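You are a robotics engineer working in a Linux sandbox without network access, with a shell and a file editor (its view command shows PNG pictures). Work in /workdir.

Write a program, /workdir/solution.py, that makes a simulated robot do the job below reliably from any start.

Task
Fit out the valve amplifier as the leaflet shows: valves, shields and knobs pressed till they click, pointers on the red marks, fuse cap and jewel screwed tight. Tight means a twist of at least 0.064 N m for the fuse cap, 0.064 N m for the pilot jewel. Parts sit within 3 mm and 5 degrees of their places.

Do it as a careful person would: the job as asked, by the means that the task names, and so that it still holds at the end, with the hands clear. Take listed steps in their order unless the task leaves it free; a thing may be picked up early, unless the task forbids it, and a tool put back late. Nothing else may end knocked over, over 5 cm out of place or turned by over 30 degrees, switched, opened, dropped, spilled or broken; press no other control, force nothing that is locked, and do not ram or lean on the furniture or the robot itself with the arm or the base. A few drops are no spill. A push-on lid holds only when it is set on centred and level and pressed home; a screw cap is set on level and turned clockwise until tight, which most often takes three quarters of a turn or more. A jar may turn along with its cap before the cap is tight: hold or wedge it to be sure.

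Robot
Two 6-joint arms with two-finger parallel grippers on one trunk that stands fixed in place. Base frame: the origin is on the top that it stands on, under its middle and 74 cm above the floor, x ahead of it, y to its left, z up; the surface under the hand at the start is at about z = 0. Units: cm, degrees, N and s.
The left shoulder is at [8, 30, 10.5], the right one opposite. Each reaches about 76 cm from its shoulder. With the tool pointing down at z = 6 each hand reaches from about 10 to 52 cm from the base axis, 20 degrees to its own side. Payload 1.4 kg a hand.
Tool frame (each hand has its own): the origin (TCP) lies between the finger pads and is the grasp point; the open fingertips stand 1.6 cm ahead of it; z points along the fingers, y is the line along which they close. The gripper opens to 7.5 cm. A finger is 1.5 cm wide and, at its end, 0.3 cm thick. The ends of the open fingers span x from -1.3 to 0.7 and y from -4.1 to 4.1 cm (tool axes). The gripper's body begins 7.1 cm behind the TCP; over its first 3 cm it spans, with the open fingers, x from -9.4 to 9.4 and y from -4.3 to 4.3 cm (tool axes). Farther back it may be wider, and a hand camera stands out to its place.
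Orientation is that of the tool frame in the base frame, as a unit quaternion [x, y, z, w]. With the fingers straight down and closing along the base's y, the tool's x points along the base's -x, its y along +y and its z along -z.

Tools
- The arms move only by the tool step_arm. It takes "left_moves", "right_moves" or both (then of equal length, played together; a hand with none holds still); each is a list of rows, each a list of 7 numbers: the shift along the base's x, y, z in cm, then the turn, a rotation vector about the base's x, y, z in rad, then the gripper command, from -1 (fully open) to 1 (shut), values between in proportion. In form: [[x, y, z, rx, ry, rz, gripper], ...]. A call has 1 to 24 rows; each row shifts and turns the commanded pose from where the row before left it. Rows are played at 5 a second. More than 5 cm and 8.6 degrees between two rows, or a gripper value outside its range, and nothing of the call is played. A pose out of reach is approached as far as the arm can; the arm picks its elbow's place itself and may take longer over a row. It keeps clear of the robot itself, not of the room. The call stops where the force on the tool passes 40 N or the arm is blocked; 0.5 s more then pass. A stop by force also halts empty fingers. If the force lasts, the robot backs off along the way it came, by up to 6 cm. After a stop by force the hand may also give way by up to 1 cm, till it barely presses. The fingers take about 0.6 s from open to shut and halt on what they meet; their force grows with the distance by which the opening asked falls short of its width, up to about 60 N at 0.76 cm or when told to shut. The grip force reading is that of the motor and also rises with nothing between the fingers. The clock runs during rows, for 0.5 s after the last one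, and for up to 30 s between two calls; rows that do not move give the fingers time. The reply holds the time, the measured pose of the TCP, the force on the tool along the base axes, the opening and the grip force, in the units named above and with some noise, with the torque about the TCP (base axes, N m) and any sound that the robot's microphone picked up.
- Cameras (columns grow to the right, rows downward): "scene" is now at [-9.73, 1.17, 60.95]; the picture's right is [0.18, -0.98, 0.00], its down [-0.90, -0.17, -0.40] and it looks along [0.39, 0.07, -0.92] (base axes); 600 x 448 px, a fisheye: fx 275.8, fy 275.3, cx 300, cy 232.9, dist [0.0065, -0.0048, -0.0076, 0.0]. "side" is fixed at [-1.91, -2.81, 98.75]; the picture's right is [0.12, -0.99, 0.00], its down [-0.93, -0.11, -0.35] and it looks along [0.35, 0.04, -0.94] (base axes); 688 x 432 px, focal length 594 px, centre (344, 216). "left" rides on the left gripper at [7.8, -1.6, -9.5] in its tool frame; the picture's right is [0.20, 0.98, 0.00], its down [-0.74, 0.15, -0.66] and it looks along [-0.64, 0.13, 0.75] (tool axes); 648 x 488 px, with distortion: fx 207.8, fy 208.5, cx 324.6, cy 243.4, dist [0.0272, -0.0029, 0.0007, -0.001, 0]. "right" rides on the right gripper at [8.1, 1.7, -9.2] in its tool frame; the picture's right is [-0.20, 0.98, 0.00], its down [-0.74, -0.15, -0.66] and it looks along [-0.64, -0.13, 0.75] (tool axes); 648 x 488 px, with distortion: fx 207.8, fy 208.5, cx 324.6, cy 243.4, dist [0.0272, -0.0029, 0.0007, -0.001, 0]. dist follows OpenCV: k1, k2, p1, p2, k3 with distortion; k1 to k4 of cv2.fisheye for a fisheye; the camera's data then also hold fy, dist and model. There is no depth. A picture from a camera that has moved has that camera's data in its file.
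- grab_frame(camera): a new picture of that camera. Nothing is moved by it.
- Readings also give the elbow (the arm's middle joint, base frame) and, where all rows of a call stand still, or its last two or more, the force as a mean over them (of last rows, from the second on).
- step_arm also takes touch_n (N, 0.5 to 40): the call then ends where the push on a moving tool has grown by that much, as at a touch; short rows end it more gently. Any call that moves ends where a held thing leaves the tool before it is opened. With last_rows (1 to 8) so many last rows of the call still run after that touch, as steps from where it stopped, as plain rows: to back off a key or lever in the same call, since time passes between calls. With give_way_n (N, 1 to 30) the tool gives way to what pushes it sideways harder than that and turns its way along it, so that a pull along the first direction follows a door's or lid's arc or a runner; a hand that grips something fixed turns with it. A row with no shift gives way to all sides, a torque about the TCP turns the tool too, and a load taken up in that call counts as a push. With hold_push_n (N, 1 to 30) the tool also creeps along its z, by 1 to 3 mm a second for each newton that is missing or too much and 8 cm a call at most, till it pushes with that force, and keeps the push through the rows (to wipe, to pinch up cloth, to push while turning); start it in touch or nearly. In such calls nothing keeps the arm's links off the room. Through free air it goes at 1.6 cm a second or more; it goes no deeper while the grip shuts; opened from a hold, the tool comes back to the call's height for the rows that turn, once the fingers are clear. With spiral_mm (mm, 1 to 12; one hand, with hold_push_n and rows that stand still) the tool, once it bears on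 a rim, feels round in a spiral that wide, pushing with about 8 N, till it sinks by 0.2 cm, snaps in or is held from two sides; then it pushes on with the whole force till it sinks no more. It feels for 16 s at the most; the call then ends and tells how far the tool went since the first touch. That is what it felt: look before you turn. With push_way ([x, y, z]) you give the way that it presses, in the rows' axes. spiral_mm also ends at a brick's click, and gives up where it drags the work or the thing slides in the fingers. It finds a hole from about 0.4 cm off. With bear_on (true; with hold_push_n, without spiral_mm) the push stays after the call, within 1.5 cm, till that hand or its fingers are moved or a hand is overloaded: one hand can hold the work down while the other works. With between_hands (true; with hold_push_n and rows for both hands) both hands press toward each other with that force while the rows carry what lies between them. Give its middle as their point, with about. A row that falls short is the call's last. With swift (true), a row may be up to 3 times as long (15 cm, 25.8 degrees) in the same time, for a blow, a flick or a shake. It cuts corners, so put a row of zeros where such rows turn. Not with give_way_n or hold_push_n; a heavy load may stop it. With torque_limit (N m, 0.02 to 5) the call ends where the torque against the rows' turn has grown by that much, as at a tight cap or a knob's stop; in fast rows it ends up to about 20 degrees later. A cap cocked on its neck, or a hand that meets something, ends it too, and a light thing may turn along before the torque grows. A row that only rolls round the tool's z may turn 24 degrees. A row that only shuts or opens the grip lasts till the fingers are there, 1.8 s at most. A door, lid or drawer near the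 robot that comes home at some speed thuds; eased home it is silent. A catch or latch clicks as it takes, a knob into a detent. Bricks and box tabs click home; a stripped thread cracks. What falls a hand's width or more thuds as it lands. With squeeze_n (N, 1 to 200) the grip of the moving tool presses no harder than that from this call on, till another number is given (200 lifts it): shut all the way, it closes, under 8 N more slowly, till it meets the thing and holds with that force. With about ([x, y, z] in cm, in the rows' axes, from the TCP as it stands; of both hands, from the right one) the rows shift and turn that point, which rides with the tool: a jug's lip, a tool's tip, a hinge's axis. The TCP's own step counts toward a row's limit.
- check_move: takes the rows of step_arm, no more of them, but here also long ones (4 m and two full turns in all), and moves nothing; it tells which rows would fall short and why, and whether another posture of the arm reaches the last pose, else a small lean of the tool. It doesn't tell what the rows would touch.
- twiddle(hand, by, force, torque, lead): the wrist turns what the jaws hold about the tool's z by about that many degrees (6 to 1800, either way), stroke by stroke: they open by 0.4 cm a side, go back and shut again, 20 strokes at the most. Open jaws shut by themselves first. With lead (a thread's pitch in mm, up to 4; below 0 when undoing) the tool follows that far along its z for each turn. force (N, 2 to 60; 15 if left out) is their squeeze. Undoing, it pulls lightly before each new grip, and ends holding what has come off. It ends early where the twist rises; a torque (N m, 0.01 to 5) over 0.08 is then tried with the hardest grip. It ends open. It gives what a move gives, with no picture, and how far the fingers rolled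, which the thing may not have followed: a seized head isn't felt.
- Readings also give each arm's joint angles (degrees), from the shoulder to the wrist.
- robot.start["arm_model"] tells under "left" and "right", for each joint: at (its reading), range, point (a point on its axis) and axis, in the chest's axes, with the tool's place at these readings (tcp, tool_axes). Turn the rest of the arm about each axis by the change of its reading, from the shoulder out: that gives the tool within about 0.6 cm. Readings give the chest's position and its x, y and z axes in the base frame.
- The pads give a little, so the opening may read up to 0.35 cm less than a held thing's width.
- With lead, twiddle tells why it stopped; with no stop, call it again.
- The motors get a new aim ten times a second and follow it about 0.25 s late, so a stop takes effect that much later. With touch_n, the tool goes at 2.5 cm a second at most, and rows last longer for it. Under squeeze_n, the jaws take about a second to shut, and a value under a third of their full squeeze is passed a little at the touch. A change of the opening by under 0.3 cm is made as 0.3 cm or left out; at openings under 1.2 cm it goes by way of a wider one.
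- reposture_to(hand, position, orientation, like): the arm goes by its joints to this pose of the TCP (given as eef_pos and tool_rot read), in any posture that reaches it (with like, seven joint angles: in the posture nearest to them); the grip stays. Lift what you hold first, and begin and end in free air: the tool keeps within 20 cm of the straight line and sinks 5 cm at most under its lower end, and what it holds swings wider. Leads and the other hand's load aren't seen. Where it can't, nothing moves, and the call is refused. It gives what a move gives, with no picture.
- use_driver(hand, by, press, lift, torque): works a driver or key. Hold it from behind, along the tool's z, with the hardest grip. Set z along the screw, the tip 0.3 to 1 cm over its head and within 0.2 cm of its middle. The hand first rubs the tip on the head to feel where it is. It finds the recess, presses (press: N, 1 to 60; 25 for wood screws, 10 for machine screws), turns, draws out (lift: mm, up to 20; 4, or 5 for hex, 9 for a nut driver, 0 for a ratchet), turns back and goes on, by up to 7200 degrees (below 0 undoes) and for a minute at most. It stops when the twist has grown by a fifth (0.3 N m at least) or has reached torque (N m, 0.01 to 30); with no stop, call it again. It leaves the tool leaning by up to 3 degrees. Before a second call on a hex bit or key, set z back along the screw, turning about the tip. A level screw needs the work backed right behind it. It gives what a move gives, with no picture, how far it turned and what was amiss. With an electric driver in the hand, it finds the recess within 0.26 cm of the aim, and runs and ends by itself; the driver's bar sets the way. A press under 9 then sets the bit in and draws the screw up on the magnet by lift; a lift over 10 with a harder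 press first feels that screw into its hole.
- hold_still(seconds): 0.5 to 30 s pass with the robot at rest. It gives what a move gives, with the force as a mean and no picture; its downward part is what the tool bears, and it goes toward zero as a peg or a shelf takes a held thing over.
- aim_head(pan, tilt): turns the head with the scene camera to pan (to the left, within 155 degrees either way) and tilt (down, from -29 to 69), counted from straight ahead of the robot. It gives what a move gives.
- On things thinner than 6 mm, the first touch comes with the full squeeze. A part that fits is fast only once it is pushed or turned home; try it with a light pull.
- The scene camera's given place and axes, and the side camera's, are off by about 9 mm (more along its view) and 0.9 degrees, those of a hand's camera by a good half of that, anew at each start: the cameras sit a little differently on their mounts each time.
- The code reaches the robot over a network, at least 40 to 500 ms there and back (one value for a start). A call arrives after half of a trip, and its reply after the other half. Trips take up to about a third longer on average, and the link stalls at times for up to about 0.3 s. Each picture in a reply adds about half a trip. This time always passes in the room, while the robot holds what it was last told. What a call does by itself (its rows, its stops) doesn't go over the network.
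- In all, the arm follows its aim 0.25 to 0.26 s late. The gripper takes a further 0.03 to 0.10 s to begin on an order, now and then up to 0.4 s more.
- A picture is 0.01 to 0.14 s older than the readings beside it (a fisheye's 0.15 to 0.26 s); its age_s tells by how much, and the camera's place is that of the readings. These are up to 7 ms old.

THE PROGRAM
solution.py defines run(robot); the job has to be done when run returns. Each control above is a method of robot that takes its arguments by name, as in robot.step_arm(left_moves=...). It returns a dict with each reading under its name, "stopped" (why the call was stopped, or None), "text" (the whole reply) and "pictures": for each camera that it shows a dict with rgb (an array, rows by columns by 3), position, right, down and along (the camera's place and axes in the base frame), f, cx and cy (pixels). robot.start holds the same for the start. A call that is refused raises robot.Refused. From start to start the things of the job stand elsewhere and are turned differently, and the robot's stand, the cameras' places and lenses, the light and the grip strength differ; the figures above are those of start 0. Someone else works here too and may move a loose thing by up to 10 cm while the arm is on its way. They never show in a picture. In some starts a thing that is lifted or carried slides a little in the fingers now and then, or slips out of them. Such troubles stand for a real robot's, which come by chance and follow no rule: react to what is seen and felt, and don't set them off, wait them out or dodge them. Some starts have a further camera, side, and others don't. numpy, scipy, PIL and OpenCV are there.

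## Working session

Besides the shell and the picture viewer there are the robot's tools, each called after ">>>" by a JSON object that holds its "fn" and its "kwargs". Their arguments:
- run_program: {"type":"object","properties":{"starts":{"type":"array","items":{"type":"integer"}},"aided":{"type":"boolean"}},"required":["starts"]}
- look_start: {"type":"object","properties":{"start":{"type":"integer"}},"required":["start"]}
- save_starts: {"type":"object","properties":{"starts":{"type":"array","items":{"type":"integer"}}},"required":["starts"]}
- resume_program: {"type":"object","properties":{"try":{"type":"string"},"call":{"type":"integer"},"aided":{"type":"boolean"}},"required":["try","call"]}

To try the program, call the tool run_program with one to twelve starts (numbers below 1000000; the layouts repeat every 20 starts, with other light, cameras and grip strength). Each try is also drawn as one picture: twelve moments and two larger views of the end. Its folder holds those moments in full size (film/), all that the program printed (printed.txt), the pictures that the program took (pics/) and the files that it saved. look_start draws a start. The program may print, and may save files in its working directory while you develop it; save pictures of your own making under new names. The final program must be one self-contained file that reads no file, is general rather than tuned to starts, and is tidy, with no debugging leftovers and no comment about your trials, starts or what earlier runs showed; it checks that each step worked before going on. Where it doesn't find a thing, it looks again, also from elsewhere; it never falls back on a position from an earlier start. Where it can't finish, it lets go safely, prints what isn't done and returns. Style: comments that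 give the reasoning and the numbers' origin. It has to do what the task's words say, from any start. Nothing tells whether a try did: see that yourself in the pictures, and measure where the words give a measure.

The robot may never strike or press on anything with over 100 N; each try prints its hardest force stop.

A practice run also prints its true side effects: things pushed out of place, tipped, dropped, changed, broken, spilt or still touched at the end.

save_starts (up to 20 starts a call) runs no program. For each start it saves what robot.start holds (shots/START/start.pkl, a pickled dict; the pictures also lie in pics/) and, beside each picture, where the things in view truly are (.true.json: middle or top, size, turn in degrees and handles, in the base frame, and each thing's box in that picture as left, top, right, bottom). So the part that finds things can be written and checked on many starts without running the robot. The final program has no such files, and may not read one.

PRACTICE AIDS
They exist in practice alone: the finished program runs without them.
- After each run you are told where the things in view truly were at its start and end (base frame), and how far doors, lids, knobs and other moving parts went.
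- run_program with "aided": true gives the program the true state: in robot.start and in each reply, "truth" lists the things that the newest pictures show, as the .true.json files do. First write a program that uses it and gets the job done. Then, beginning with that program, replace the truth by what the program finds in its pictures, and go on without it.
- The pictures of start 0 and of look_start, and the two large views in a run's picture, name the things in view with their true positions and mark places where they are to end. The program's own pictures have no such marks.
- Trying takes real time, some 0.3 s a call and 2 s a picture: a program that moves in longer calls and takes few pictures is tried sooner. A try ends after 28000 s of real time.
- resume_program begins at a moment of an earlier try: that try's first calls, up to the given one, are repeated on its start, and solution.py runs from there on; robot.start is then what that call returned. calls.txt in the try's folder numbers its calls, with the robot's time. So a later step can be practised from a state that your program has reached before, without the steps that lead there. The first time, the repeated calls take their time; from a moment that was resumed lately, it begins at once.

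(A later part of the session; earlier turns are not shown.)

```bash
cd /workdir && cat dev/p3_*.py
```

```text
# ---------------------------------------------------------------------------------------------
# The parts, and finding them by their edges
# ---------------------------------------------------------------------------------------------

DARK, ANY, LIGHT = 1, 0, -1  # the shade inside an edge, which runs anticlockwise round that inside


def sides(shade, low, high):
    """Both outlines of a round piece from (radius, z) to (radius, z), as rows of an edge table.

    A row holds a point, the edge's direction there and its shade; x is toward the camera. From
    about eight radii away the outline lies 83 degrees round from the front.
    """
    low, high = np.array(low), np.array(high)
    count = max(3, round(np.linalg.norm(high - low) / 0.4))
    rows = []
    for share in (np.arange(count) + 0.5) / count:
        (radius, z), (outward, upward) = low + share * (high - low), unit(high - low)
        for way in (1, -1):
            out = yaw(83 * way)[:, 0]
            rows.append([*(radius * out + z * UP), *(way * (outward * out + upward * UP)), shade])
    return rows


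def arc(shade, radius, z, first=-70, last=70):
    """A piece of a ring, in degrees from the front."""
    count = max(6, round(np.radians(last - first) * radius / 0.3))
    turns = [yaw(angle) for angle in np.linspace(first, last, count)]
    return [[*(radius * axes[:, 0] + z * UP), *axes[:, 1], shade] for axes in turns]


def strip(shade, z, *corners, pitch=0.22):
    """Straight level edges from corner to corner; these turn with the part, not with the camera."""
    rows = []
    for first, second in itertools.pairwise(np.array(corners, float)):
        count = max(2, round(np.linalg.norm(second - first) / pitch))
        rows += [[*(first + (k + 0.5) / count * (second - first)), z, *unit(second - first), 0, shade]
                 for k in range(count)]
    return rows


class Shape:
    """The edges that a part shows, in its own frame: z up its axis from its lowest point."""

    def __init__(self, rings, dome=None, strips=()):
        self.rings, self.strips = np.reshape(rings, (-1, 7)), np.reshape(strips, (-1, 7))
        self.dome = dome  # (shade, radius, height, z of its widest ring)
        self.size = len(self.rings) + len(self.strips) + 12 * bool(dome)

    def edges(self, eyes):
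        """Points, directions and shades as seen from each of the eyes (in the part's frame)."""
        table = np.repeat(self.rings[None], len(eyes), 0)
        distance = np.hypot(eyes[:, :1], eyes[:, 1:2])
        if self.dome:
            shade, radius, height, z = self.dome
            rise = np.arctan2((eyes[:, 2:] - z) / height, distance / radius)
            back, up, angle = -radius * np.sin(rise), height * np.cos(rise), np.linspace(0.15, 2.99, 12)
            sin, cos = np.sin(angle), np.cos(angle)
            rows = np.broadcast_arrays(back * sin, radius * cos, z + up * sin,
                                       back * cos, -radius * sin, up * cos, shade)
            table = np.concatenate([table, np.stack(rows, -1)], 1)
        cos, sin = eyes[:, :1] / distance, eyes[:, 1:2] / distance
        for x, y in ((0, 1), (3, 4)):
            table[..., x], table[..., y] = (cos * table[..., x] - sin * table[..., y],
                                            sin * table[..., x] + cos * table[..., y])
        table = np.concatenate([table, np.repeat(self.strips[None], len(eyes), 0)], 1)
        return table[..., :3], table[..., 3:6], table[0, :, 6]

    def outline(self, view, frames, hide):
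        """The edges of the part at several poses: points, pixels, outward normals, shades, and
        whether each is in sight; hide(points, view) tells which aren't."""
        back = frames[:, :3, :3].transpose(0, 2, 1)
        eyes = ((view.frame[:3, 3] - frames[:, None, :3, 3]) @ frames[:, :3, :3])[:, 0]
        points, ways, shades = self.edges(eyes)
        points = points @ back + frames[:, None, :3, 3]
        pixels = view.pixels(points)
        along = unit(view.pixels(points + 0.01 * ways @ back) - pixels)
        return points, pixels, along[..., ::-1] * [-1, 1], shades, view.inside(pixels, 4) & ~hide(points, view)

    def evidence(self, view, frames, hide, blur):
        """For each pose: how many of its edge points the picture bears out, and how many it shows."""
        sums = []
        for first in range(0, len(frames), 2000):
            _, pixels, normals, shades, shown = self.outline(view, frames[first:first + 2000], hide)
            field = view.sample(pixels, view.edge_field(blur), cv2.INTER_LINEAR)
            sums.append([(edge_agreement(field, normals, shades) * shown).sum(1), shown.sum(1)])
        return np.hstack(sums)

    def score(self, views, frames, hide, blur=0.7):
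        """How well the pictures' edges agree with each pose: 0 by chance, near 1 at best."""
        agreed, shown = sum(self.evidence(view, frames, hide, blur) for view in views)
        return agreed / np.maximum(shown, 0.4 * self.size * len(views))

    def fit(self, views, frame, expected, cover, hide):
        """The pose near `frame` that puts the edges on the pictures' edges.

        `cover` is the covariance of the step (see nudged) from the `expected` pose.
        """
        offsets = np.arange(-12, 13) / 4
        for width in (1.6, 1.2, 0.9, 0.7, 0.7):
            normal = np.linalg.inv(cover)
            pull = normal @ step_between(frame, expected)
            for view in views:
                points, pixels, normals, shades, shown = self.outline(view, frame[None], hide)
                points, pixels, normals = points[0], pixels[0], normals[0]
                across = pixels[:, None] + offsets[:, None] * normals[:, None]
                profile = np.mean([view.sample(across + aside * normals[:, None, ::-1] * [-1, 1])
                                   for aside in (-1, 0, 1)], 0)
                rise = profile[:, 4:] - profile[:, :-4]
                rise = np.where(shades[:, None, None], np.maximum(rise * shades[:, None, None], 0), rise)
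                strength = np.linalg.norm(rise, axis=-1)
                peaks = (strength[:, 1:-1] >= strength[:, :-2]) & (strength[:, 1:-1] > strength[:, 2:])
                appeal = peaks * np.sqrt(strength[:, 1:-1]) * np.exp(-0.5 * (offsets[3:-3] / width) ** 2)
                miss = offsets[3:-3][appeal.argmax(1)]
                field = view.sample((pixels + miss[:, None] * normals)[None], view.edge_field(0.7))[0]
                weight = np.clip(edge_agreement(field, normals, shades), 0, 1) * peaks.any(1)
                # Neighbours share their errors, so a point counts as good to 0.7 pixels only.
                weight *= shown[0] / (1 + (miss / width) ** 2) ** 2 / 0.7 ** 2
                moved = [carry(nudged(frame, step) @ inverse(frame), points) for step in 1e-4 * np.eye(6)]
                slope = ((view.pixels(moved) - pixels) * normals).sum(-1).T / 1e-4
                normal = normal + slope.T @ (weight[:, None] * slope)
                pull = pull + slope.T @ (weight * miss)
            frame = nudged(frame, np.linalg.solve(normal, pull))
        return frame


def edge_agreement(field, normals, shades):
    across = (field * normals).sum(-1)
    fitting = np.where(across * shades >= 0, across ** 2, 0)
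    return fitting - ((field ** 2).sum(-1) - across ** 2)


def finger_flare(z):
    """The x of a finger's edge away from the camera; the other edge is straight, at x = 0.75."""
    return np.interp(-z, [-1.6, 0, 2, 5.3], [-0.6, -2.1, -4.2, -9.4])


def behind_fingers(points, eye, tool, width):
    """Which points a finger hides from the eye, with 1.5 mm to spare."""
    points, eye = carry(inverse(tool), points), carry(inverse(tool), eye)
    hidden = np.zeros(points.shape[:-1], bool)
    for y in (width / 2 + np.array([0.15, 0.5])) * [[1], [-1]]:
        for face in y:
            share = (face - points[..., 1]) / (eye[1] - points[..., 1] + 1e-9)
            x, _, z = np.moveaxis(points + share[..., None] * (eye - points), -1, 0)
            hidden |= (share > 0) & (share < 1) & (z < 1.75) & (x < 0.9) & (x > finger_flare(z) - 0.15)
    return hidden


def below(z):
    return lambda points, view: points[..., 2] < z


def heading_of(frame):
    return np.degrees(np.arctan2(frame[1, 0], frame[0, 0]))


def standing(place, z, heading):
    return pose([place[0], place[1], z], yaw(heading))


def upright(points, degrees=0):
    """Poses at an array of points."""
    frames = np.tile(pose(np.zeros(3), yaw(degrees)), (points.size // 3, 1, 1))
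    frames[:, :3, 3] = points.reshape(-1, 3)
    return frames


def octal_shape(base, length):
    """A big valve: dark base, light mica disc, glass, and the dark mirror under its top."""
    return Shape(sides(DARK, (1.57, 1.2), (1.64, base)) + arc(DARK, 1.55, 1.12) + arc(ANY, 1.34, base + 0.62)
                 + sides(ANY, (1.5, base + 0.5), (1.5, length - 1.3)) + arc(ANY, 1.32, length - 1.46),
                 dome=(ANY, 1.38, 0.8, length - 1.15))


@dataclasses.dataclass(eq=False)
class Kind:
    """A kind of part. Heights count from its foot, or for the foot itself from the panel."""

    name: str
    shape: Shape
    radius: float
    length: float
    width: float    # the jaws' opening when they hold it
    squeeze: float  # N
    tips: float     # how high the fingertips end on it
    ahead: float    # how far ahead of the TCP the pads take it
    rim: float      # the foot's height where it first meets its seat,
    entered: float  # below which it has gone in,
    home: float     # and where it ends
    racked: bool = False
    ground: float = MAT_Z  # its foot's height where it waits

    def grip(self, tilt):
        """The tool's pose on the part, whose x is the way that the hand heads."""
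        axes = pointing(tilt, 0)
        over_tips = -axes[2, 2] * (1.6 - self.ahead) + 0.6 * abs(axes[2, 0])
        return pose(UP * (self.tips + over_tips) - axes[:, 2] * self.ahead, axes)

    def opening(self):
        return round(self.width + (0.9 if self is KNOB else 1.7), 1)

    def hull(self):
        ring = [self.radius * yaw(angle)[:, 0] for angle in range(0, 360, 60)]
        return np.vstack([ring + UP * z for z in np.linspace(0, self.length, 4)])


RECTIFIER = Kind("rectifier valve", octal_shape(3.5, 7.8), 1.65, 7.8, 3.0, 45, 3.75, 0, 1.2, 1.18, 0.08, True, -4.82)
POWER = Kind("power valve", octal_shape(3.0, 9.2), 1.65, 9.2, 3.0, 45, 3.6, 0, 1.2, 1.18, 0.08, True, -4.82)
PREAMP = Kind("preamp valve", Shape(
    sides(ANY, (1.05, 1.0), (1.05, 4.4)) + sides(DARK, (0.57, 1.5), (0.57, 3.1)) + sides(DARK, (0.89, 3.7), (0.89, 4.1))
    + arc(DARK, 0.55, 1.4, -50, 50) + arc(ANY, 0.88, 3.82) + arc(ANY, 0.86, 1.24), dome=(ANY, 0.93, 0.7, 4.15)),
    1.05, 5.3, 2.0, 45, 2.2, 0.2, 0.8, 0.9, 0.13, True)
SHIELD = Kind("valve shield", Shape(
    sides(ANY, (1.51, 0.1), (1.51, 5.6)) + arc(ANY, 1.5, 0) + arc(ANY, 1.4, 5.84, 105, 255)
    + arc(ANY, 1.42, 5.85) + arc(DARK, 0.48, 5.85, 0, 320)),
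    1.5, 5.85, 2.9, 45, 2.8, 0, 5.3, 1.0, 0)
FUSE = Kind("fuse", Shape(
    sides(ANY, (0.3, 0.1), (0.3, 1.7)) + sides(ANY, (0.3, 1.8), (0.3, 2.5)) + sides(DARK, (0.3, 2.5), (0.3, 3.1))
    + arc(ANY, 0.28, 0) + arc(DARK, 0.28, 3.19, 105, 255) + arc(ANY, 0.28, 3.19)),
    0.3, 3.2, 0.55, 15, 2.15, 1.1, 1.7, 0.5, 0, True)
CAP = Kind("fuse cap", Shape(
    sides(DARK, (1.04, 0.05), (1.04, 2.5)) + arc(DARK, 1.03, 0) + arc(DARK, 0.95, 2.68, 105, 255) + arc(ANY, 0.9, 2.68)),
    1.05, 2.7, 2.0, 20, 1.1, 0.8, 3.2, 1.4, 0.93)
JEWEL = Kind("pilot jewel", Shape(
    arc(DARK, 1.02, 1.16, -85, 85) + arc(ANY, 1.03, -0.04) + sides(ANY, (1.05, 0.1), (1.05, 1.1)),
    dome=(DARK, 0.81, 0.83, 1.12)),
    1.05, 1.9, 2.0, 20, 0.25, 1.1, 1.4, 0.72, 0.33)
KNOB = Kind("pointer knob", Shape(
    sides(DARK, (1.12, 0.05), (1.12, 1.1)) + arc(DARK, 1.12, 0),
    strips=strip(LIGHT, 2.15, (0.35, -0.09), (1.7, -0.09)) + strip(LIGHT, 2.15, (1.7, 0.09), (0.35, 0.09))
    + strip(ANY, 2.15, (1.5, 0.12), (0.6, 0.47), (-1.28, 0.47), (-1.28, -0.47), (0.6, -0.47), (1.5, -0.12))),
    1.15, 2.2, 0.9, 55, 1.4, 1.2, 1.33, 1.15, 0.28)

# From the head: the light panel, the transformers' feet on it, and the foot of the dark front.
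CHASSIS = Shape([], strips=(
    strip(LIGHT, 0, (2, 16), (-8.5, 16), (-8.5, -16), (2, -16), pitch=1) + strip(LIGHT, 0, (8.5, -8.5), (8.5, 8.5), pitch=1)
    + strip(DARK, 0, (2.3, 14.8), (2.3, 9.2), pitch=1) + strip(DARK, 0, (2.3, -9.2), (2.3, -14.8), pitch=1)
    + strip(DARK, MAT_Z, (-8.5, 16), (-8.5, -16), pitch=1.5)))


@dataclasses.dataclass(eq=False)
class Part:
    kind: Kind
    frame: np.ndarray  # of its foot, where it was last seen standing
    score: float = 1.0  # how surely it was seen


def redness(views, point):
    """From 0 on grey to 1 on a deep red, in the view where the point is the reddest."""
    colours = np.array([view.sample(view.pixels(point)[None, None])[0, 0] for view in views])
    return np.clip(3 * (colours[:, 0] - 2 * colours[:, 1]) / (colours[:, 0] + 20), 0, 1).max()


def find_standing(views, kind, grid, hide):
    """The six likeliest parts of a kind on a level grid of 2.5 mm.

    Away from the panel's print each view is a few millimetres off, so each may shift the part.
    """
    shape, frames = Shape(kind.shape.rings, kind.shape.dome), upright(grid)  # the round edges first
    agreed = shown = 0
    for view in views:
        sums = shape.evidence(view, frames, hide, 1.0).reshape(2, *grid.shape[:2])
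        agreed, shown = agreed + cv2.dilate(sums[0], np.ones((3, 3))), shown + sums[1]
    scores, parts = agreed / np.maximum(shown, 0.5 * shape.size * len(views)), []
    turns = np.arange(0, 360, 8) if kind is KNOB else [0]
    for _ in range(6):
        x, y, z = peak = grid[np.unravel_index(scores.argmax(), scores.shape)]
        scores[np.linalg.norm(grid - peak, axis=-1) < 1.5] = -1
        near = level_grid((x - 0.5, x + 0.5), (y - 0.5, y + 0.5), z, 8).reshape(-1, 3)
        frames = np.vstack([upright(near, degrees) for degrees in turns])
        sums = np.array([kind.shape.evidence(view, frames, hide, 0.7) for view in views])
        sums = sums.reshape(len(views), 2, len(turns), len(near))
        best = sums[:, 0].max(-1).sum(0).argmax()
        agreed, shown = sums[:, 0, best], sums[:, 1, best].mean(-1)
        place = np.average(near[agreed.argmax(-1)], 0, np.maximum(agreed.max(-1), 0.01))
        score = agreed.max(-1).sum() / max(shown.sum(), 0.5 * kind.shape.size * len(views))
        if kind is JEWEL:  # its few edges fit many a round thing, but nothing else is so red
            score += 0.4 * redness(views, place + UP * 1.5) - 0.2
        parts.append(Part(kind, standing(place, z, turns[best]), score))
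    return parts
```

```bash
cd /workdir && cat dev/p4_*.py
```

```text
# ---------------------------------------------------------------------------------------------
# Moving a hand
# ---------------------------------------------------------------------------------------------

WIDE_OPEN = 7.5
STIFFNESS = np.array([80, 80, 80, 10, 10, 10.0])  # N m/rad: force reading against joint lag


@functools.cache
def hand_points(width):
    """Points on the fingers, the palm and the camera, in the tool frame."""
    points = []
    for z in (1.6, 0.8, 0, -1, -2, -3, -4.3, -5.3, -7):
        thick = np.interp(-z, [-1.6, 0, 7], [0.3, 0.45, 2.0])
        for x in np.linspace(0.75, finger_flare(z), 3 + int(-finger_flare(z) / 1.3)):
            points += [[x, side * (width / 2 + out), z] for side in (-1, 1) for out in (0, thick)]
    points += [[x, y, z] for x in (-9.4, -6, -3, 0, 3.5) for y in (-5, -2.5, 0, 2.5, 5) for z in (-7.1, -11)]
    points += [[x, y, z] for x, z in ((7.8, -8.3), (6, -10), (10, -10.5)) for y in (-3.2, 0, 3.2)]
    return np.array(points)


class Obstacles:
    """What a hand must keep clear of, in the chassis frame: fixed blocks and upright posts."""

    # (middle x, middle y, half length, half width, top): the body, the two transformers, and the
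    # leaflet with the shelves behind.
    BLOCKS = np.array([[0, 0, 8.5, 16, 0], [5.3, 12, 3.1, 2.9, 5.2], [5.3, -12, 3.1, 2.9, 5.2],
                       [26, 0, 10, 60, 8]])

    def __init__(self):
        self.posts = {}  # (x, y, radius, top) of each loose part and each seat

    def table(self, skip):
        return np.reshape([post for key, post in self.posts.items() if key not in skip], (-1, 4))

    def gap(self, points, skip=()):
        """The least distance from the points to anything; below 0 where one is inside."""
        points, posts = points[:, None], self.table(skip)
        aside = np.hstack([(np.abs(points[..., :2] - self.BLOCKS[:, :2]) - self.BLOCKS[:, 2:4]).max(-1),
                           np.linalg.norm(points[..., :2] - posts[:, :2], axis=-1) - posts[:, 2]])
        above = points[..., 2] - np.r_[self.BLOCKS[:, 4], posts[:, 3]]
        inside = np.minimum(np.maximum(aside, above), 0)
        return (np.hypot(np.maximum(aside, 0), np.maximum(above, 0)) + inside).min()

    def hide(self, points, eye, skip=()):
        """Which points a post or a transformer hides from the eye."""
        hidden = np.zeros(points.shape[:-1], bool)
        ray = eye - points
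        run = np.linalg.norm(ray[..., :2], axis=-1)
        for x, y, radius, top in [*self.table(skip), *self.BLOCKS[1:3, [0, 1, 2, 4]]]:
            to_post = [x, y] - points[..., :2]
            along = (to_post * ray[..., :2]).sum(-1) / run
            half_chord = radius ** 2 - (to_post ** 2).sum(-1) + along ** 2
            entry = np.maximum(along - np.sqrt(np.abs(half_chord)), 0)
            hidden |= (half_chord > 0) & (along > 0) & (points[..., 2] + ray[..., 2] * entry / run < top)
        return hidden


class Hand:
    """One arm. Goals are true poses of the tool in the chassis frame; `command` and `read` are in
    the base frame, as the motors count."""

    def __init__(self, robot, side, calibration, obstacles):
        self.robot, self.side, self.calibration, self.obstacles = robot, side, calibration, obstacles
        self.sign = 1 if side == "left" else -1
        self.arm = calibration.arms[side]
        self.other = self.stopped = None
        self.opening = WIDE_OPEN
        self.part, self.held = None, None  # what the jaws hold, and its pose in the tool frame
        self.grasped, self.belief = None, None  # that pose at the grasp, and how it may have slipped
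        self.lead = np.zeros(6)  # degrees by which the joints are sent past their goal
        self.keep_off = 6.5  # cm from its own foot's axis; nearer, the robot holds the hand back
        self.clicks = 0  # how many have been heard in this hand's calls
        self.note(robot.start)
        self.command = self.read

    def note(self, reply):
        side = self.side
        self.read = pose(reply[side + "_eef_pos"], Rotation.from_quat(reply[side + "_tool_rot"]).as_matrix())
        self.angles = [float(angle) for angle in reply[side + "_joint angles"]]
        coarse = np.array(self.angles)[Arm.JOINTS]
        fine = self.arm.solve(self.read, coarse)
        self.joints = coarse if fine is None else fine
        self.width = reply[side + "_gripper_width"]

    def call(self, control, **arguments):
        try:
            reply = control(**arguments)
        except self.robot.Refused as refusal:
            raise Failed(f"the robot refused a call: {refusal}") from None
        self.clicks += bool(re.search("heard:.*(snap|click)", reply["text"]))
        return reply

    def step(self, rows, **options):
        reply = self.call(self.robot.step_arm, **{self.side + "_moves": rows}, **options)
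        self.note(reply)
        self.other.note(reply)
        self.stopped = reply["stopped"] or ("out of reach" if "out of reach" in reply["text"] else None)

    def relax(self):
        """Commands the pose that the tool has: after a stop or a search the robot has changed
        the command by an unknown amount, and only reposture_to takes an absolute one."""
        self.command = self.read
        quaternion = Rotation.from_matrix(self.read[:3, :3]).as_quat()
        self.note(self.call(self.robot.reposture_to, hand=self.side, position=self.read[:3, 3].tolist(),
                            orientation=quaternion.tolist(), like=self.angles))

    def has_lost_part(self):
        return self.part is not None and self.width < 0.5 * self.part.kind.width

    def true(self):
        return self.calibration.tool(self.side, self.read, self.joints)

    def joints_for(self, goal, near=None):
        """The joint readings at which the tool truly is at the goal, or None."""
        read, joints = self.calibration.chassis() @ goal, self.joints if near is None else near
        for _ in range(3):
            joints = self.arm.solve(read, joints)
            if joints is None:
                return None
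            read = read @ inverse(self.calibration.tool(self.side, read, joints)) @ goal
        return self.arm.solve(read, joints)

    def outward(self, place):
        """The heading from the arm's foot to a place."""
        way = place - carry(inverse(self.calibration.chassis()), self.arm.foot)
        return np.degrees(np.arctan2(way[1], way[0]))

    def need_joints(self, goal):
        joints = self.joints_for(goal)
        if self.arm.room(joints) < 0:
            raise Failed(f"the {self.side} arm can't reach {goal[:3, 3].round(1)}")
        return joints

    def look(self):
        picture = self.call(self.robot.grab_frame, camera=self.side)["pictures"][self.side]
        view = self.calibration.place(View(picture), self.side, self.joints)
        self.read = view.given @ inverse(self.calibration.seats[self.side])
        view.fingers = [(hand.true(), hand.width) for hand in (self, self.other)]
        return view

    def jaws(self):
        return float(np.clip(1 - 2 * self.opening / WIDE_OPEN, -1, 1))

    def play(self, poses, **options):
        """Commands the poses one a row. True if all were played as asked."""
        rows = []
        for before, after in itertools.pairwise([self.command, *poses]):
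            step = step_between(before, after)
            count = int(max(np.linalg.norm(step[:3]) / 4.5, np.linalg.norm(step[3:]) / 0.14)) + 1
            rows += [[*map(float, step / count), self.jaws()]] * count
        for first in range(0, len(rows), 24):
            chunk = rows[first:first + 24]
            self.step(chunk, **options)
            for row in chunk:
                self.command = nudged(self.command, np.array(row[:6]))
            if self.stopped:
                self.relax()
            if self.has_lost_part():
                raise Failed(f"the {self.part.kind.name} slipped out of the fingers")
            if self.stopped:
                return False
        return True

    def play_joints(self, path, **options):
        low, high = self.arm.low + 0.3, self.arm.high - 0.3
        poses = [self.arm.forward(np.clip(joints + self.lead, low, high)) for joints in path]
        return self.play(poses, **options)

    def move(self, path):
        if not self.play_joints(path):
            self.keep_off += 0.5 * (self.stopped == "out of reach")
            raise Failed(f"the {self.side} arm was stopped: {self.stopped}")

    def grip(self, opening, squeeze=None):
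        self.opening = opening
        self.play([self.command] * 3, **({} if squeeze is None else {"squeeze_n": squeeze}))

    def slide(self, goal, pace=0.6):
        """A straight move at `pace` cm a row."""
        start = self.arm.forward(self.arm.solve(self.command, self.joints) - self.lead)
        step = step_between(start, self.arm.forward(self.need_joints(goal)))
        count = int(max(np.linalg.norm(step[:3]), 20 * np.linalg.norm(step[3:])) / pace) + 1
        path = [self.joints]
        for share in np.linspace(0, 1, count + 1)[1:]:
            joints = self.arm.solve(nudged(start, step * share), path[-1])
            path.append(path[-1] if joints is None else joints)
        self.move(path[1:] + path[-1:])

    def settle(self, goal, within, tries=4):
        """Comes to rest at the goal in free air, `within` so many cm sideways, ready to go on down.

        Friction holds each joint about half a degree (3 mm at the tool) behind its command, and
        it sticks on small corrections. So the joints back off by more than twice that and come in
        again the way that they will go on, led by what was missing the time before.
        """
        wanted = self.need_joints(goal)
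        way = wanted - self.need_joints(raised(goal, 1.2))
        back = np.where(way < 0, -1, 1) * np.maximum(np.abs(way), 1.8)
        tip = self.arm.forward(wanted) @ (np.eye(4) if self.held is None else self.held)
        for _ in range(tries):
            self.move(wanted - np.outer([1, 1, 0.7, 0.4, 0.15, 0, 0], back))
            lag = wanted - self.joints
            miss = self.arm.jacobian(wanted, tip[:3, 3])[:3] @ np.radians(lag)
            if np.linalg.norm(miss * [1, 1, 0.5]) < within:
                break
            self.lead = np.clip(self.lead + 0.8 * lag, -2.5, 2.5)
        else:
            self.lead -= 0.8 * lag  # a lead that wasn't played would jerk the next move

    def press(self, goal, forces):
        """Keeps the tool at the goal while the held part is pressed down, one force (N) a row.

        The wrist is eight times softer than the arm, so a command straight below would fold it
        and push sideways; each joint is led by just the torque that it has to bear.
        """
        joints = self.need_joints(goal)
        tip = (self.arm.forward(joints) @ self.held)[:3, 3]
        per_newton = np.degrees(self.arm.jacobian(joints, tip)[:3].T @ -UP / 100 / STIFFNESS)
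        return self.play_joints(joints + np.outer(forces, per_newton))

    def feel_in(self):
        """Lets the robot feel round in a spiral of 3 mm, where the held part bears on a rim."""
        self.step([[0.0] * 6 + [self.jaws()]], hold_push_n=4, spiral_mm=3, push_way=[0, 0, -1])
        self.relax()

    def outline(self, joints):
        """Balls (x, y, z, radius) round the forearm, the wrist and the hand, against the other arm."""
        tool, points, _ = self.arm.chain(joints)
        balls = [[*p, 4.5] for p in np.linspace(points[2], points[3], 5)] + [[*points[4], 5], [*points[5], 5]]
        hand = ((0, 0, -8.5, 6.5), (-6, 0, -7.5, 5.5), (8, 0, -10, 3.5), (-1.5, 0, -3, 5), (0, 0, 0, 4))
        return np.array(balls + [[*carry(tool, ball[:3]), ball[3]] for ball in hand])

    def apart(self, joints, others=None):
        """The gap to the other arm, where it is or at the joint angles `others`."""
        mine = self.outline(joints)
        theirs = self.other.outline(self.other.joints if others is None else others)
        return (np.linalg.norm(mine[:, None, :3] - theirs[:, :3], axis=-1) - mine[:, 3:] - theirs[:, 3]).min()

    def gap(self, points, skip=()):
        """The least distance from points of this hand to the obstacles and to its own foot."""
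        from_foot = carry(self.calibration.chassis(), points) - self.arm.foot * [1, 1, 0]
        from_foot[:, 2] = np.maximum(from_foot[:, 2] - 10.5, 0)  # up to the shoulder
        return min(self.obstacles.gap(points, skip), np.linalg.norm(from_foot, axis=1).min() - self.keep_off)

    def clearance(self, joints, skip=()):
        """The gap round the hand and its load on a journey; the racks' top counts as the floor."""
        tool = self.calibration.tool(self.side, self.arm.forward(joints), joints)
        points = carry(tool, hand_points(round(max(self.width, self.opening), 1)))
        if self.part:
            points = np.vstack([points, carry(tool @ self.held, self.part.kind.hull())])
        return min(self.gap(points, skip), points[:, 2].min() - RACK_Z)

    def path_through(self, stations):
        """Rows of joint angles through the stations, about 1.8 cm or 6 degrees apart."""
        path = []
        for first, second in itertools.pairwise(stations):
            step = step_between(self.arm.forward(first), self.arm.forward(second))
            count = int(max(np.linalg.norm(step[:3]) / 1.8, np.abs(second - first).max() / 6)) + 1
            path += list(np.linspace(first, second, count + 1)[1:]) + [second]
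        return path

    def lifted(self, joints, height, back):
        """Joints for the tool higher up and nearer; it leans forward as far as the wrist needs."""
        tool = self.arm.forward(joints)
        out = (tool[:3, 3] - self.arm.foot) * [1, 1, 0]
        outward = unit(out)
        back = min(back, np.linalg.norm(out) - 22)  # any nearer, the camera meets the shoulder
        for lean in np.radians([0, 8, 16, 24, 32, 45]):
            step = np.r_[UP * height - outward * back, np.cross(outward, UP) * lean]
            found = self.arm.solve(nudged(tool, step), joints)
            if self.arm.room(found) > 1.5:
                return found
        return None

    def way_to(self, end, skip):
        """The lowest arch to these joints that keeps 1.5 cm clear, or as much as its ends do."""
        start = self.joints
        ends = [(self.arm.forward(joints)[:3, 3], self.clearance(joints, skip)) for joints in (start, end)]
        apart = min(2.0, self.apart(start), self.apart(end))

        def shortfall(joints):
            place = self.arm.forward(joints)[:3, 3]
            wanted = min([1.5] + [0.8 * gap + 0.1 * np.linalg.norm(place - at) for at, gap in ends])
            return max(wanted - self.clearance(joints, skip), apart - self.apart(joints) - 0.5)

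        best, best_path = 0.5, None
        lowest = min(at[2] for at, _ in ends)
        for over, back in [(None, 0), *itertools.product((2, 4, 6, 9, 12, 16, 20), (0, 4, 9))]:
            stations = [start, end]
            if over:
                stations[1:1] = [self.lifted(joints, max(lowest + over - at[2], 1), back)
                                 for joints, (at, _) in zip((start, end), ends)]
            if any(joints is None for joints in stations):
                continue
            path, worst = self.path_through(stations), 0
            for joints in path:
                worst = max(worst, shortfall(joints))
                if worst >= best:
                    break
            if worst < best:
                best, best_path = worst, path
            if best <= 0:
                break
        return best_path

    def travel(self, goal, skip=(), make_room=True):
        """Goes to the goal through free air; the other hand steps back if it is in the way."""
        end = self.need_joints(goal)
        path = self.way_to(end, skip) if self.apart(end) > 2 or not make_room else None
        if path is None and make_room:
            self.other.step_back()
            path = self.way_to(end, skip)
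        if path is None:
            raise Failed(f"the {self.side} arm has no clear way to {goal[:3, 3].round(1)}")
        self.move(path)

    def aimed(self, place, tilt, heading):
        """A pose for the left hand, mirrored for the right; tilted more and turned less as needed."""
        for more in (0, 8, 16, 24, 32):
            goal = pose(np.multiply(place, [1, self.sign, 1]), pointing(tilt + more, self.sign * heading * (1 - more / 40)))
            if self.arm.room(self.joints_for(goal)) > 3:
                break
        return goal

    def step_back(self):
        self.travel(self.aimed([-1, 26, 9], 25, 0), make_room=False)
```

```bash
cd /workdir && sed -n 1,290p dev/p5_*.py
```

```text
# ---------------------------------------------------------------------------------------------
# The job
# ---------------------------------------------------------------------------------------------

FUSE_HOLDER, PILOT = (-2.2, 12.2), (-2.2, -12.2)
OCTALS, NOVALS, SHAFTS = ([(x, y) for y in ROWS_Y] for x in (4.8, -0.4, -5.3))
# The leaflet's steps in their order. The red marks lie toward +x from the shafts.
STEPS = ([(RECTIFIER, OCTALS[0])] + [(POWER, seat) for seat in OCTALS[1:]]
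         + [(kind, seat) for kind in (PREAMP, SHIELD) for seat in NOVALS]
         + [(FUSE, FUSE_HOLDER), (CAP, FUSE_HOLDER), (JEWEL, PILOT)] + [(KNOB, seat) for seat in SHAFTS])
SCREWED = (CAP, JEWEL)
THREAD = 0.2  # how far these two sink while they are screwed in
# Radius and height of what stands on the bare panel.
FITTINGS = {FUSE_HOLDER: (1.05, 1.7), PILOT: (1.05, 1.4), **dict.fromkeys(OCTALS, (1.8, 1.2)),
            **dict.fromkeys(NOVALS, (1.25, 0.8)), **dict.fromkeys(SHAFTS, (0.5, 1.35))}
# How a part may have moved between the pads: forward, up its axis, and swung about them (rad).
SLIPS = np.array(list(itertools.product(np.arange(-9, 10) / 10, np.arange(-22, 9) / 10,
                                        np.radians(np.arange(-15, 16, 3)))))


def seat_under(place):
    return next((seat for seat in FITTINGS if np.linalg.norm(place[:2] - seat) < 1), None)


class Job:
    def __init__(self, robot):
        self.robot, start = robot, robot.start
        arms, seats = {}, {}
        for side in ("left", "right"):
            tool = pose(start[side + "_eef_pos"], Rotation.from_quat(start[side + "_tool_rot"]).as_matrix())
            arms[side], seats[side] = Arm(start, side), inverse(tool) @ View(start["pictures"][side]).given
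        self.calibration, self.obstacles = Calibration(arms, seats), Obstacles()
        self.obstacles.posts = {seat: (*seat, *size) for seat, size in FITTINGS.items()}
        self.hands = [Hand(robot, side, self.calibration, self.obstacles) for side in arms]
        self.hands[0].other, self.hands[1].other = self.hands[::-1]
        self.steps = list(STEPS)  # those that are left
        self.loose = []  # the parts that have been found and aren't fitted yet
        self.doubted = []  # finds that a close look didn't bear out
        self.spots = []  # where parts stood on the bare mat: known to be level ground

    # ----- getting to know the bench -----

    def find_chassis(self):
        """Roughly, by the head camera: anywhere that both arms can work on it."""
        grid = level_grid((18, 46), (-18, 18), PANEL_HEIGHT, 2)
        frames = np.vstack([upright(grid, degrees) for degrees in range(-15, 16, 3)])
        for pan, tilt in ((0, 60), (15, 50), (-15, 50)):
            self.robot.aim_head(pan=pan, tilt=tilt)
            view = View(self.robot.grab_frame(camera="scene")["pictures"]["scene"])
            agreed = CHASSIS.evidence(view, frames, below(-np.inf), 1.5)[0]
            if agreed.max() > 0.65 * CHASSIS.size:  # the leaflet and the table's edges reach about 0.55
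                found = frames[agreed.argmax()]
                return self.calibration.set_chassis(*found[:2, 3], heading_of(found), 2.0)
        raise Failed("the amplifier isn't in sight")

    def calibrate(self, hand):
        """Looks at the panel from postures like those of the work."""
        views = []
        for place, tilt, heading in (([-2, 9, 9.5], 15, 0), ([-2, 4, 8], 10, -60), ([-2, 4, 8], 10, 35),
                                     ([-5, 2, 7], 28, -25), ([-1, 2, 6], 15, -20)):
            lift = 0 if any(view.marks for view in views) else 9.5 - place[2]
            with contextlib.suppress(Failed):  # three of the five will do
                hand.travel(hand.aimed(np.add(place, UP * lift), tilt, heading))
                views.append(hand.look())
        if sum(view.marks > 10 for view in views) < 3:
            raise Failed(f"the {hand.side} camera can't read the panel")
        self.calibration.learn_fingertips(hand.side, views)

    def survey(self, hand):
        """Finds the loose parts on this hand's side of the chassis anew."""
        for part in [part for part in self.loose if part.frame[1, 3] * hand.sign > 16]:
            self.forget(part)
        self.obstacles.posts[hand.side] = (0, 30 * hand.sign, 13, 4.6)  # for whatever stands there
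        hand.opening, views = WIDE_OPEN, []
        for place, tilt, heading in (([-2, 19, 8], 28, 25), ([-3, 27, 8], 15, 0), ([0, 34, 8], 22, -25)):
            hand.travel(hand.aimed(place, tilt, heading))
            views.append(hand.look())
        del self.obstacles.posts[hand.side]
        finds, sideways = [], sorted([17 * hand.sign, 39 * hand.sign])
        for kind in {kind for kind, _ in self.steps}:
            grid = level_grid((-11, 14), sideways, kind.ground, 4)
            finds += find_standing(views, kind, grid, self.hiding(kind, grid[0, 0], list(self.obstacles.posts)))
        self.adopt(finds)

    def adopt(self, finds):
        """Keeps the best finds, one for each place and no more of a kind than are still needed.

        Wrong finds score up to about 0.45. The small fuse also fits pieces of the bigger parts,
        so these choose first.
        """
        for find in sorted(finds, key=lambda find: (find.kind is FUSE, -find.score)):
            def near(part, reach):
                return np.linalg.norm(part.frame[:2, 3] - find.frame[:2, 3]) < reach

            if (find.score > 0.42 and not any(part.kind is find.kind and near(part, 1) for part in self.doubted)
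                    and not any(near(part, part.kind.radius + find.kind.radius + 0.3) for part in self.loose)):
                self.stand(find, find.frame)
                same = [part for part in self.loose if part.kind is find.kind]
                if len(same) > sum(kind is find.kind for kind, _ in self.steps):
                    self.forget(min(same, key=lambda part: part.score))

    def stand(self, part, frame):
        """Notes that a loose part stands there."""
        part.frame = frame
        if part not in self.loose:
            self.loose.append(part)
        radius = 1.9 if part.kind is KNOB else part.kind.radius  # out to the pointer's tip
        self.obstacles.posts[part] = (*frame[:2, 3], radius, frame[2, 3] + part.kind.length)

    def forget(self, part):
        self.loose.remove(part)
        return self.obstacles.posts.pop(part)

    def prepare(self):
        for hand in self.hands:  # straight up first: the fingers may begin between the valves
            stations = [hand.lifted(hand.joints, height, 0) for height in (2, 5)]
            hand.move(hand.path_through([hand.joints] + [joints for joints in stations if joints is not None]))
            self.obstacles.posts[hand.side] = (0, 30 * hand.sign, 18, 4.6)  # until the survey
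        self.find_chassis()
        for hand in self.hands:
            self.calibrate(hand)
            self.survey(hand)

    # ----- choosing postures -----

    def jaw_gap(self, hand, kind, tools, ground, skip):
        """The gap round the open jaws at these poses; the ground under the part doesn't count."""
        points = np.vstack([carry(tool, hand_points(kind.opening())) for tool in tools])
        points[:, 2] = np.maximum(points[:, 2], ground + 1.2)
        return hand.gap(points, skip)

    def best_heading(self, hand, kind, held, foot, heights, skip, headings=None):
        """A merit and the heading at which the hand best brings a part's foot to these heights.

        A centimetre of gap round the open jaws counts as much as 30 degrees of room in the joints.
        """
        outward = hand.outward(foot)
        options = []
        for heading in outward + np.arange(-70, 71, 10) if headings is None else headings:
            tools = [standing(foot, z, heading) @ inverse(held) for z in heights]
            gap = self.jaw_gap(hand, kind, tools, min(heights), skip)
            if gap > 0.3:
                options.append((min(gap, 1.2) - abs(wrap(heading - outward)) / 150, heading, tools))
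        best = (-np.inf, None)
        for merit, heading, tools in sorted(options, key=lambda option: -option[0]):
            if merit + 0.5 <= best[0]:
                break
            room = min(hand.arm.room(hand.joints_for(tool)) for tool in tools)
            if room > 3 and merit + min(room, 15) / 30 > best[0]:
                best = (merit + min(room, 15) / 30, heading)
        return best

    def heading_to_take(self, hand, part, tilt):
        kind, foot = part.kind, part.frame[:3, 3]
        headings = [heading_of(part.frame)] if kind is KNOB else None  # a knob is taken by its bar
        return self.best_heading(hand, kind, inverse(kind.grip(tilt)), foot, foot[2] + np.array([0, 3]),
                                 [part, seat_under(foot)], headings)

    def heading_to_set(self, hand, kind, held, seat):
        heights = (kind.home, kind.rim + 2.2)
        return self.best_heading(hand, kind, held, [*seat, 0], heights, [seat], [0] if kind is KNOB else None)

    def spot_to_park(self, hand, part, held):
        """A merit, and a pose to set the part down at from where a fresh grip can take it."""
        kind, best = part.kind, (-np.inf, None)
        for spot in [np.array([-6.5, y, 0]) for y in (-12.5, -9.5, 9.5, 12.5)] + self.spots:
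            if not kind.racked and self.obstacles.gap(spot + kind.hull() + UP * 2, [part]) > 1.5:
                heights = spot[2] + np.array([0, 2])
                again, heading = self.best_heading(hand, kind, inverse(kind.grip(25)), spot, heights, [part])
                if again > best[0]:
                    merit = min(again, self.best_heading(hand, kind, held, spot, heights, [part], [heading])[0])
                    best = max(best, (merit, standing(spot, spot[2], heading)), key=lambda option: option[0])
        return best

    def plan(self, part, seat):
        """The hand and the tilt that serve best both to take the part and to fit it, else to
        take it and to park it where it is easier to get at."""
        kind, best = part.kind, (-np.inf, None)
        hands = [hand for hand in self.hands if part.frame[1, 3] * hand.sign > -16]
        post = self.obstacles.posts.pop(part)
        for parking, tilts in ((False, range(0, 50, 5)), (True, range(-20, 30, 10))):
            for hand, tilt in itertools.product(hands, tilts):
                held, toll = inverse(kind.grip(tilt)), abs(tilt) / 80  # a steep grip is the surer one
                merit = self.heading_to_take(hand, part, tilt)[0]
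                if merit - toll > best[0]:
                    onward = (self.spot_to_park(hand, part, held) if parking
                              else self.heading_to_set(hand, kind, held, seat))
                    best = max(best, (min(merit, onward[0]) - toll, (hand, tilt)), key=lambda option: option[0])
            if best[1]:
                break
        self.obstacles.posts[part] = post
        if not best[1]:
            raise Failed(f"no hand can get at the {kind.name}")
        return best[1]

    def screwing_arc(self, hand, kind, seat):
        """The least tilt that leaves the hand a stroke of 60 degrees, and the stroke's headings."""
        headings = hand.outward([*seat, 0]) + np.arange(75, -76, -7.5)  # clockwise
        for tilt in (10, 15, 20, 25, 30, 35):
            tools = [standing(seat, kind.home, heading) @ kind.grip(tilt) for heading in headings]
            free = [self.jaw_gap(hand, kind, [tool], 0, [seat]) > 0.8 and hand.arm.room(hand.joints_for(tool)) > 4
                    for tool in tools]
            arcs = [headings[first:first + 9] for first in range(len(headings) - 8) if all(free[first:first + 9])]
            if arcs:
                return tilt, arcs[len(arcs) // 2]
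        raise Failed(f"there is no room to turn the {kind.name}")

    # ----- seeing a part from close by -----

    def hiding(self, kind, place, skip=()):
        """Tells which points of a part at this place are hidden by its socket or rack, by other
        things or by the fingers."""
        seat, floor = seat_under(place), RACK_Z if kind.racked else -np.inf
        if seat and kind.radius < FITTINGS[seat][0]:
            floor = FITTINGS[seat][1]

        def hide(points, view):
            eye = view.frame[:3, 3]
            hidden = (points[..., 2] < floor) | self.obstacles.hide(points, eye, [seat, *skip])
            for tool, width in view.fingers:
                hidden |= behind_fingers(points, eye, tool, width)
            return hidden
        return hide

    def sight(self, views, part, reach, depths=(0,)):
        """The pose of a standing part within `reach` cm of where it should be, and its score."""
        kind, (x, y, z) = part.kind, part.frame[:3, 3]
        hide = self.hiding(kind, part.frame[:3, 3], [part])
        grid = np.array([level_grid((x - reach, x + reach), (y - reach, y + reach), z + depth, 10) for depth in depths])
        turns = heading_of(part.frame) + (np.arange(-18, 19, 6) if kind is KNOB else np.zeros(1))
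        frames = np.vstack([upright(grid, degrees) for degrees in turns])
        found = frames[kind.shape.score(views, frames, hide, 1.0).argmax()]
        cover = np.diag([0.4, 0.4, 0.15, 0.01, 0.01, 0.1 if kind is KNOB else 0.001]) ** 2
        found = kind.shape.fit(views, found, found, cover, hide)
        return standing(found[:2, 3], found[2, 3], heading_of(found)), kind.shape.score(views, found[None], hide)[0]

    def has_left(self, view, part):
        """Whether a part that the view should show plainly isn't at its place."""
        x, y, z = part.frame[:3, 3]
        frames = upright(level_grid((x - 0.7, x + 0.7), (y - 0.7, y + 0.7), z, 7), heading_of(part.frame))
        hide = self.hiding(part.kind, part.frame[:3, 3], [part])
        agreed, shown = part.kind.shape.evidence(view, frames, hide, 1.0)
        return shown.min() > 0.6 * part.kind.shape.size and (agreed / shown).max() < 0.27

    def watch(self, holder, tools, seat):
        """Brings the other hand's camera to where it sees the held part best from the side.

        Its own fingers point 40 degrees past the part, so that they hide neither it nor the print.
        """
        watcher, frame = holder.other, tools[0] @ holder.held
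        target, shape = frame[:3, 3], holder.part.kind.shape
        own_way = unit((target - (tools[0] @ self.calibration.seat(holder.side))[:3, 3]) * [1, 1, 0])
        options = []
        for bearing, distance, height in itertools.product(range(20, 111, 15), (19, 23, 27), (11, 14, 17)):
            way = yaw(-watcher.sign * bearing)[:, 0]
            eye = target * [1, 1, 0] - way * distance + UP * height
            points = carry(frame, shape.edges(carry(inverse(frame), [eye]))[0][0])
            hidden = self.obstacles.hide(points, eye, [seat]) | behind_fingers(points, eye, tools[0], holder.width)
            merit = 1 - hidden.mean() + 0.5 * abs(np.cross(way, own_way)[2]) - np.hypot(distance, height) / 50
            axes = pointing(30, -watcher.sign * (bearing - 40))
            options.append((merit, pose(eye - axes @ self.calibration.seat(watcher.side)[:3, 3], axes)))
        watcher.opening = 1.5
        holder_joints = [holder.joints] + [holder.need_joints(tool) for tool in tools]
        for _, goal in sorted(options, key=lambda option: -option[0]):
            if watcher.gap(carry(goal, hand_points(1.5))) > 2:
                joints = watcher.joints_for(goal)
                if watcher.arm.room(joints) > 3 and min(watcher.apart(joints, others) for others in holder_joints) > 3:
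                    path = watcher.way_to(joints, ())
                    if path:
                        return watcher.move(path)
        raise Failed(f"the {watcher.side} hand finds no place to watch from")

    def measure(self, hand, seat):
        """Where the held part truly is, by both cameras; corrects the pose that the hand holds it in.

        The pads fix it across the jaws; along them it may have slid or swung. Edges behind it can
        feign that in one pair of pictures, so the scores add up from look to look, and a new slip
        has to beat the old one by 0.12, more for a swing.
        """
        kind, views = hand.part.kind, [hand.other.look(), hand.look()]
        tool, hide = hand.true(), self.hiding(kind, np.array(seat))
        start, pads, across = tool @ hand.grasped, carry(tool, [0, 0, kind.ahead]), tool[:3, 1]
        slopes = np.array([[*start[:3, 0], 0, 0, 0], [*start[:3, 2], 0, 0, 0],
                           [*np.cross(across, start[:3, 3] - pads), *across]])
        frames = np.array([nudged(start, step) for step in SLIPS @ slopes])
        toll = 0.12 + 0.5 * np.abs(SLIPS[:, 2] - SLIPS[hand.belief.argmax(), 2])
        hand.belief = np.maximum(hand.belief - hand.belief.max(), -toll) + kind.shape.score(views, frames, hide, 0.8)
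        found = frames[hand.belief.argmax()]
        cover = slopes.T @ np.diag([0.12, 0.12, 0.025]) ** 2 @ slopes + np.diag([0.12] * 3 + [0.012] * 3) ** 2
        found = kind.shape.fit(views, found, found, cover, hide)
```

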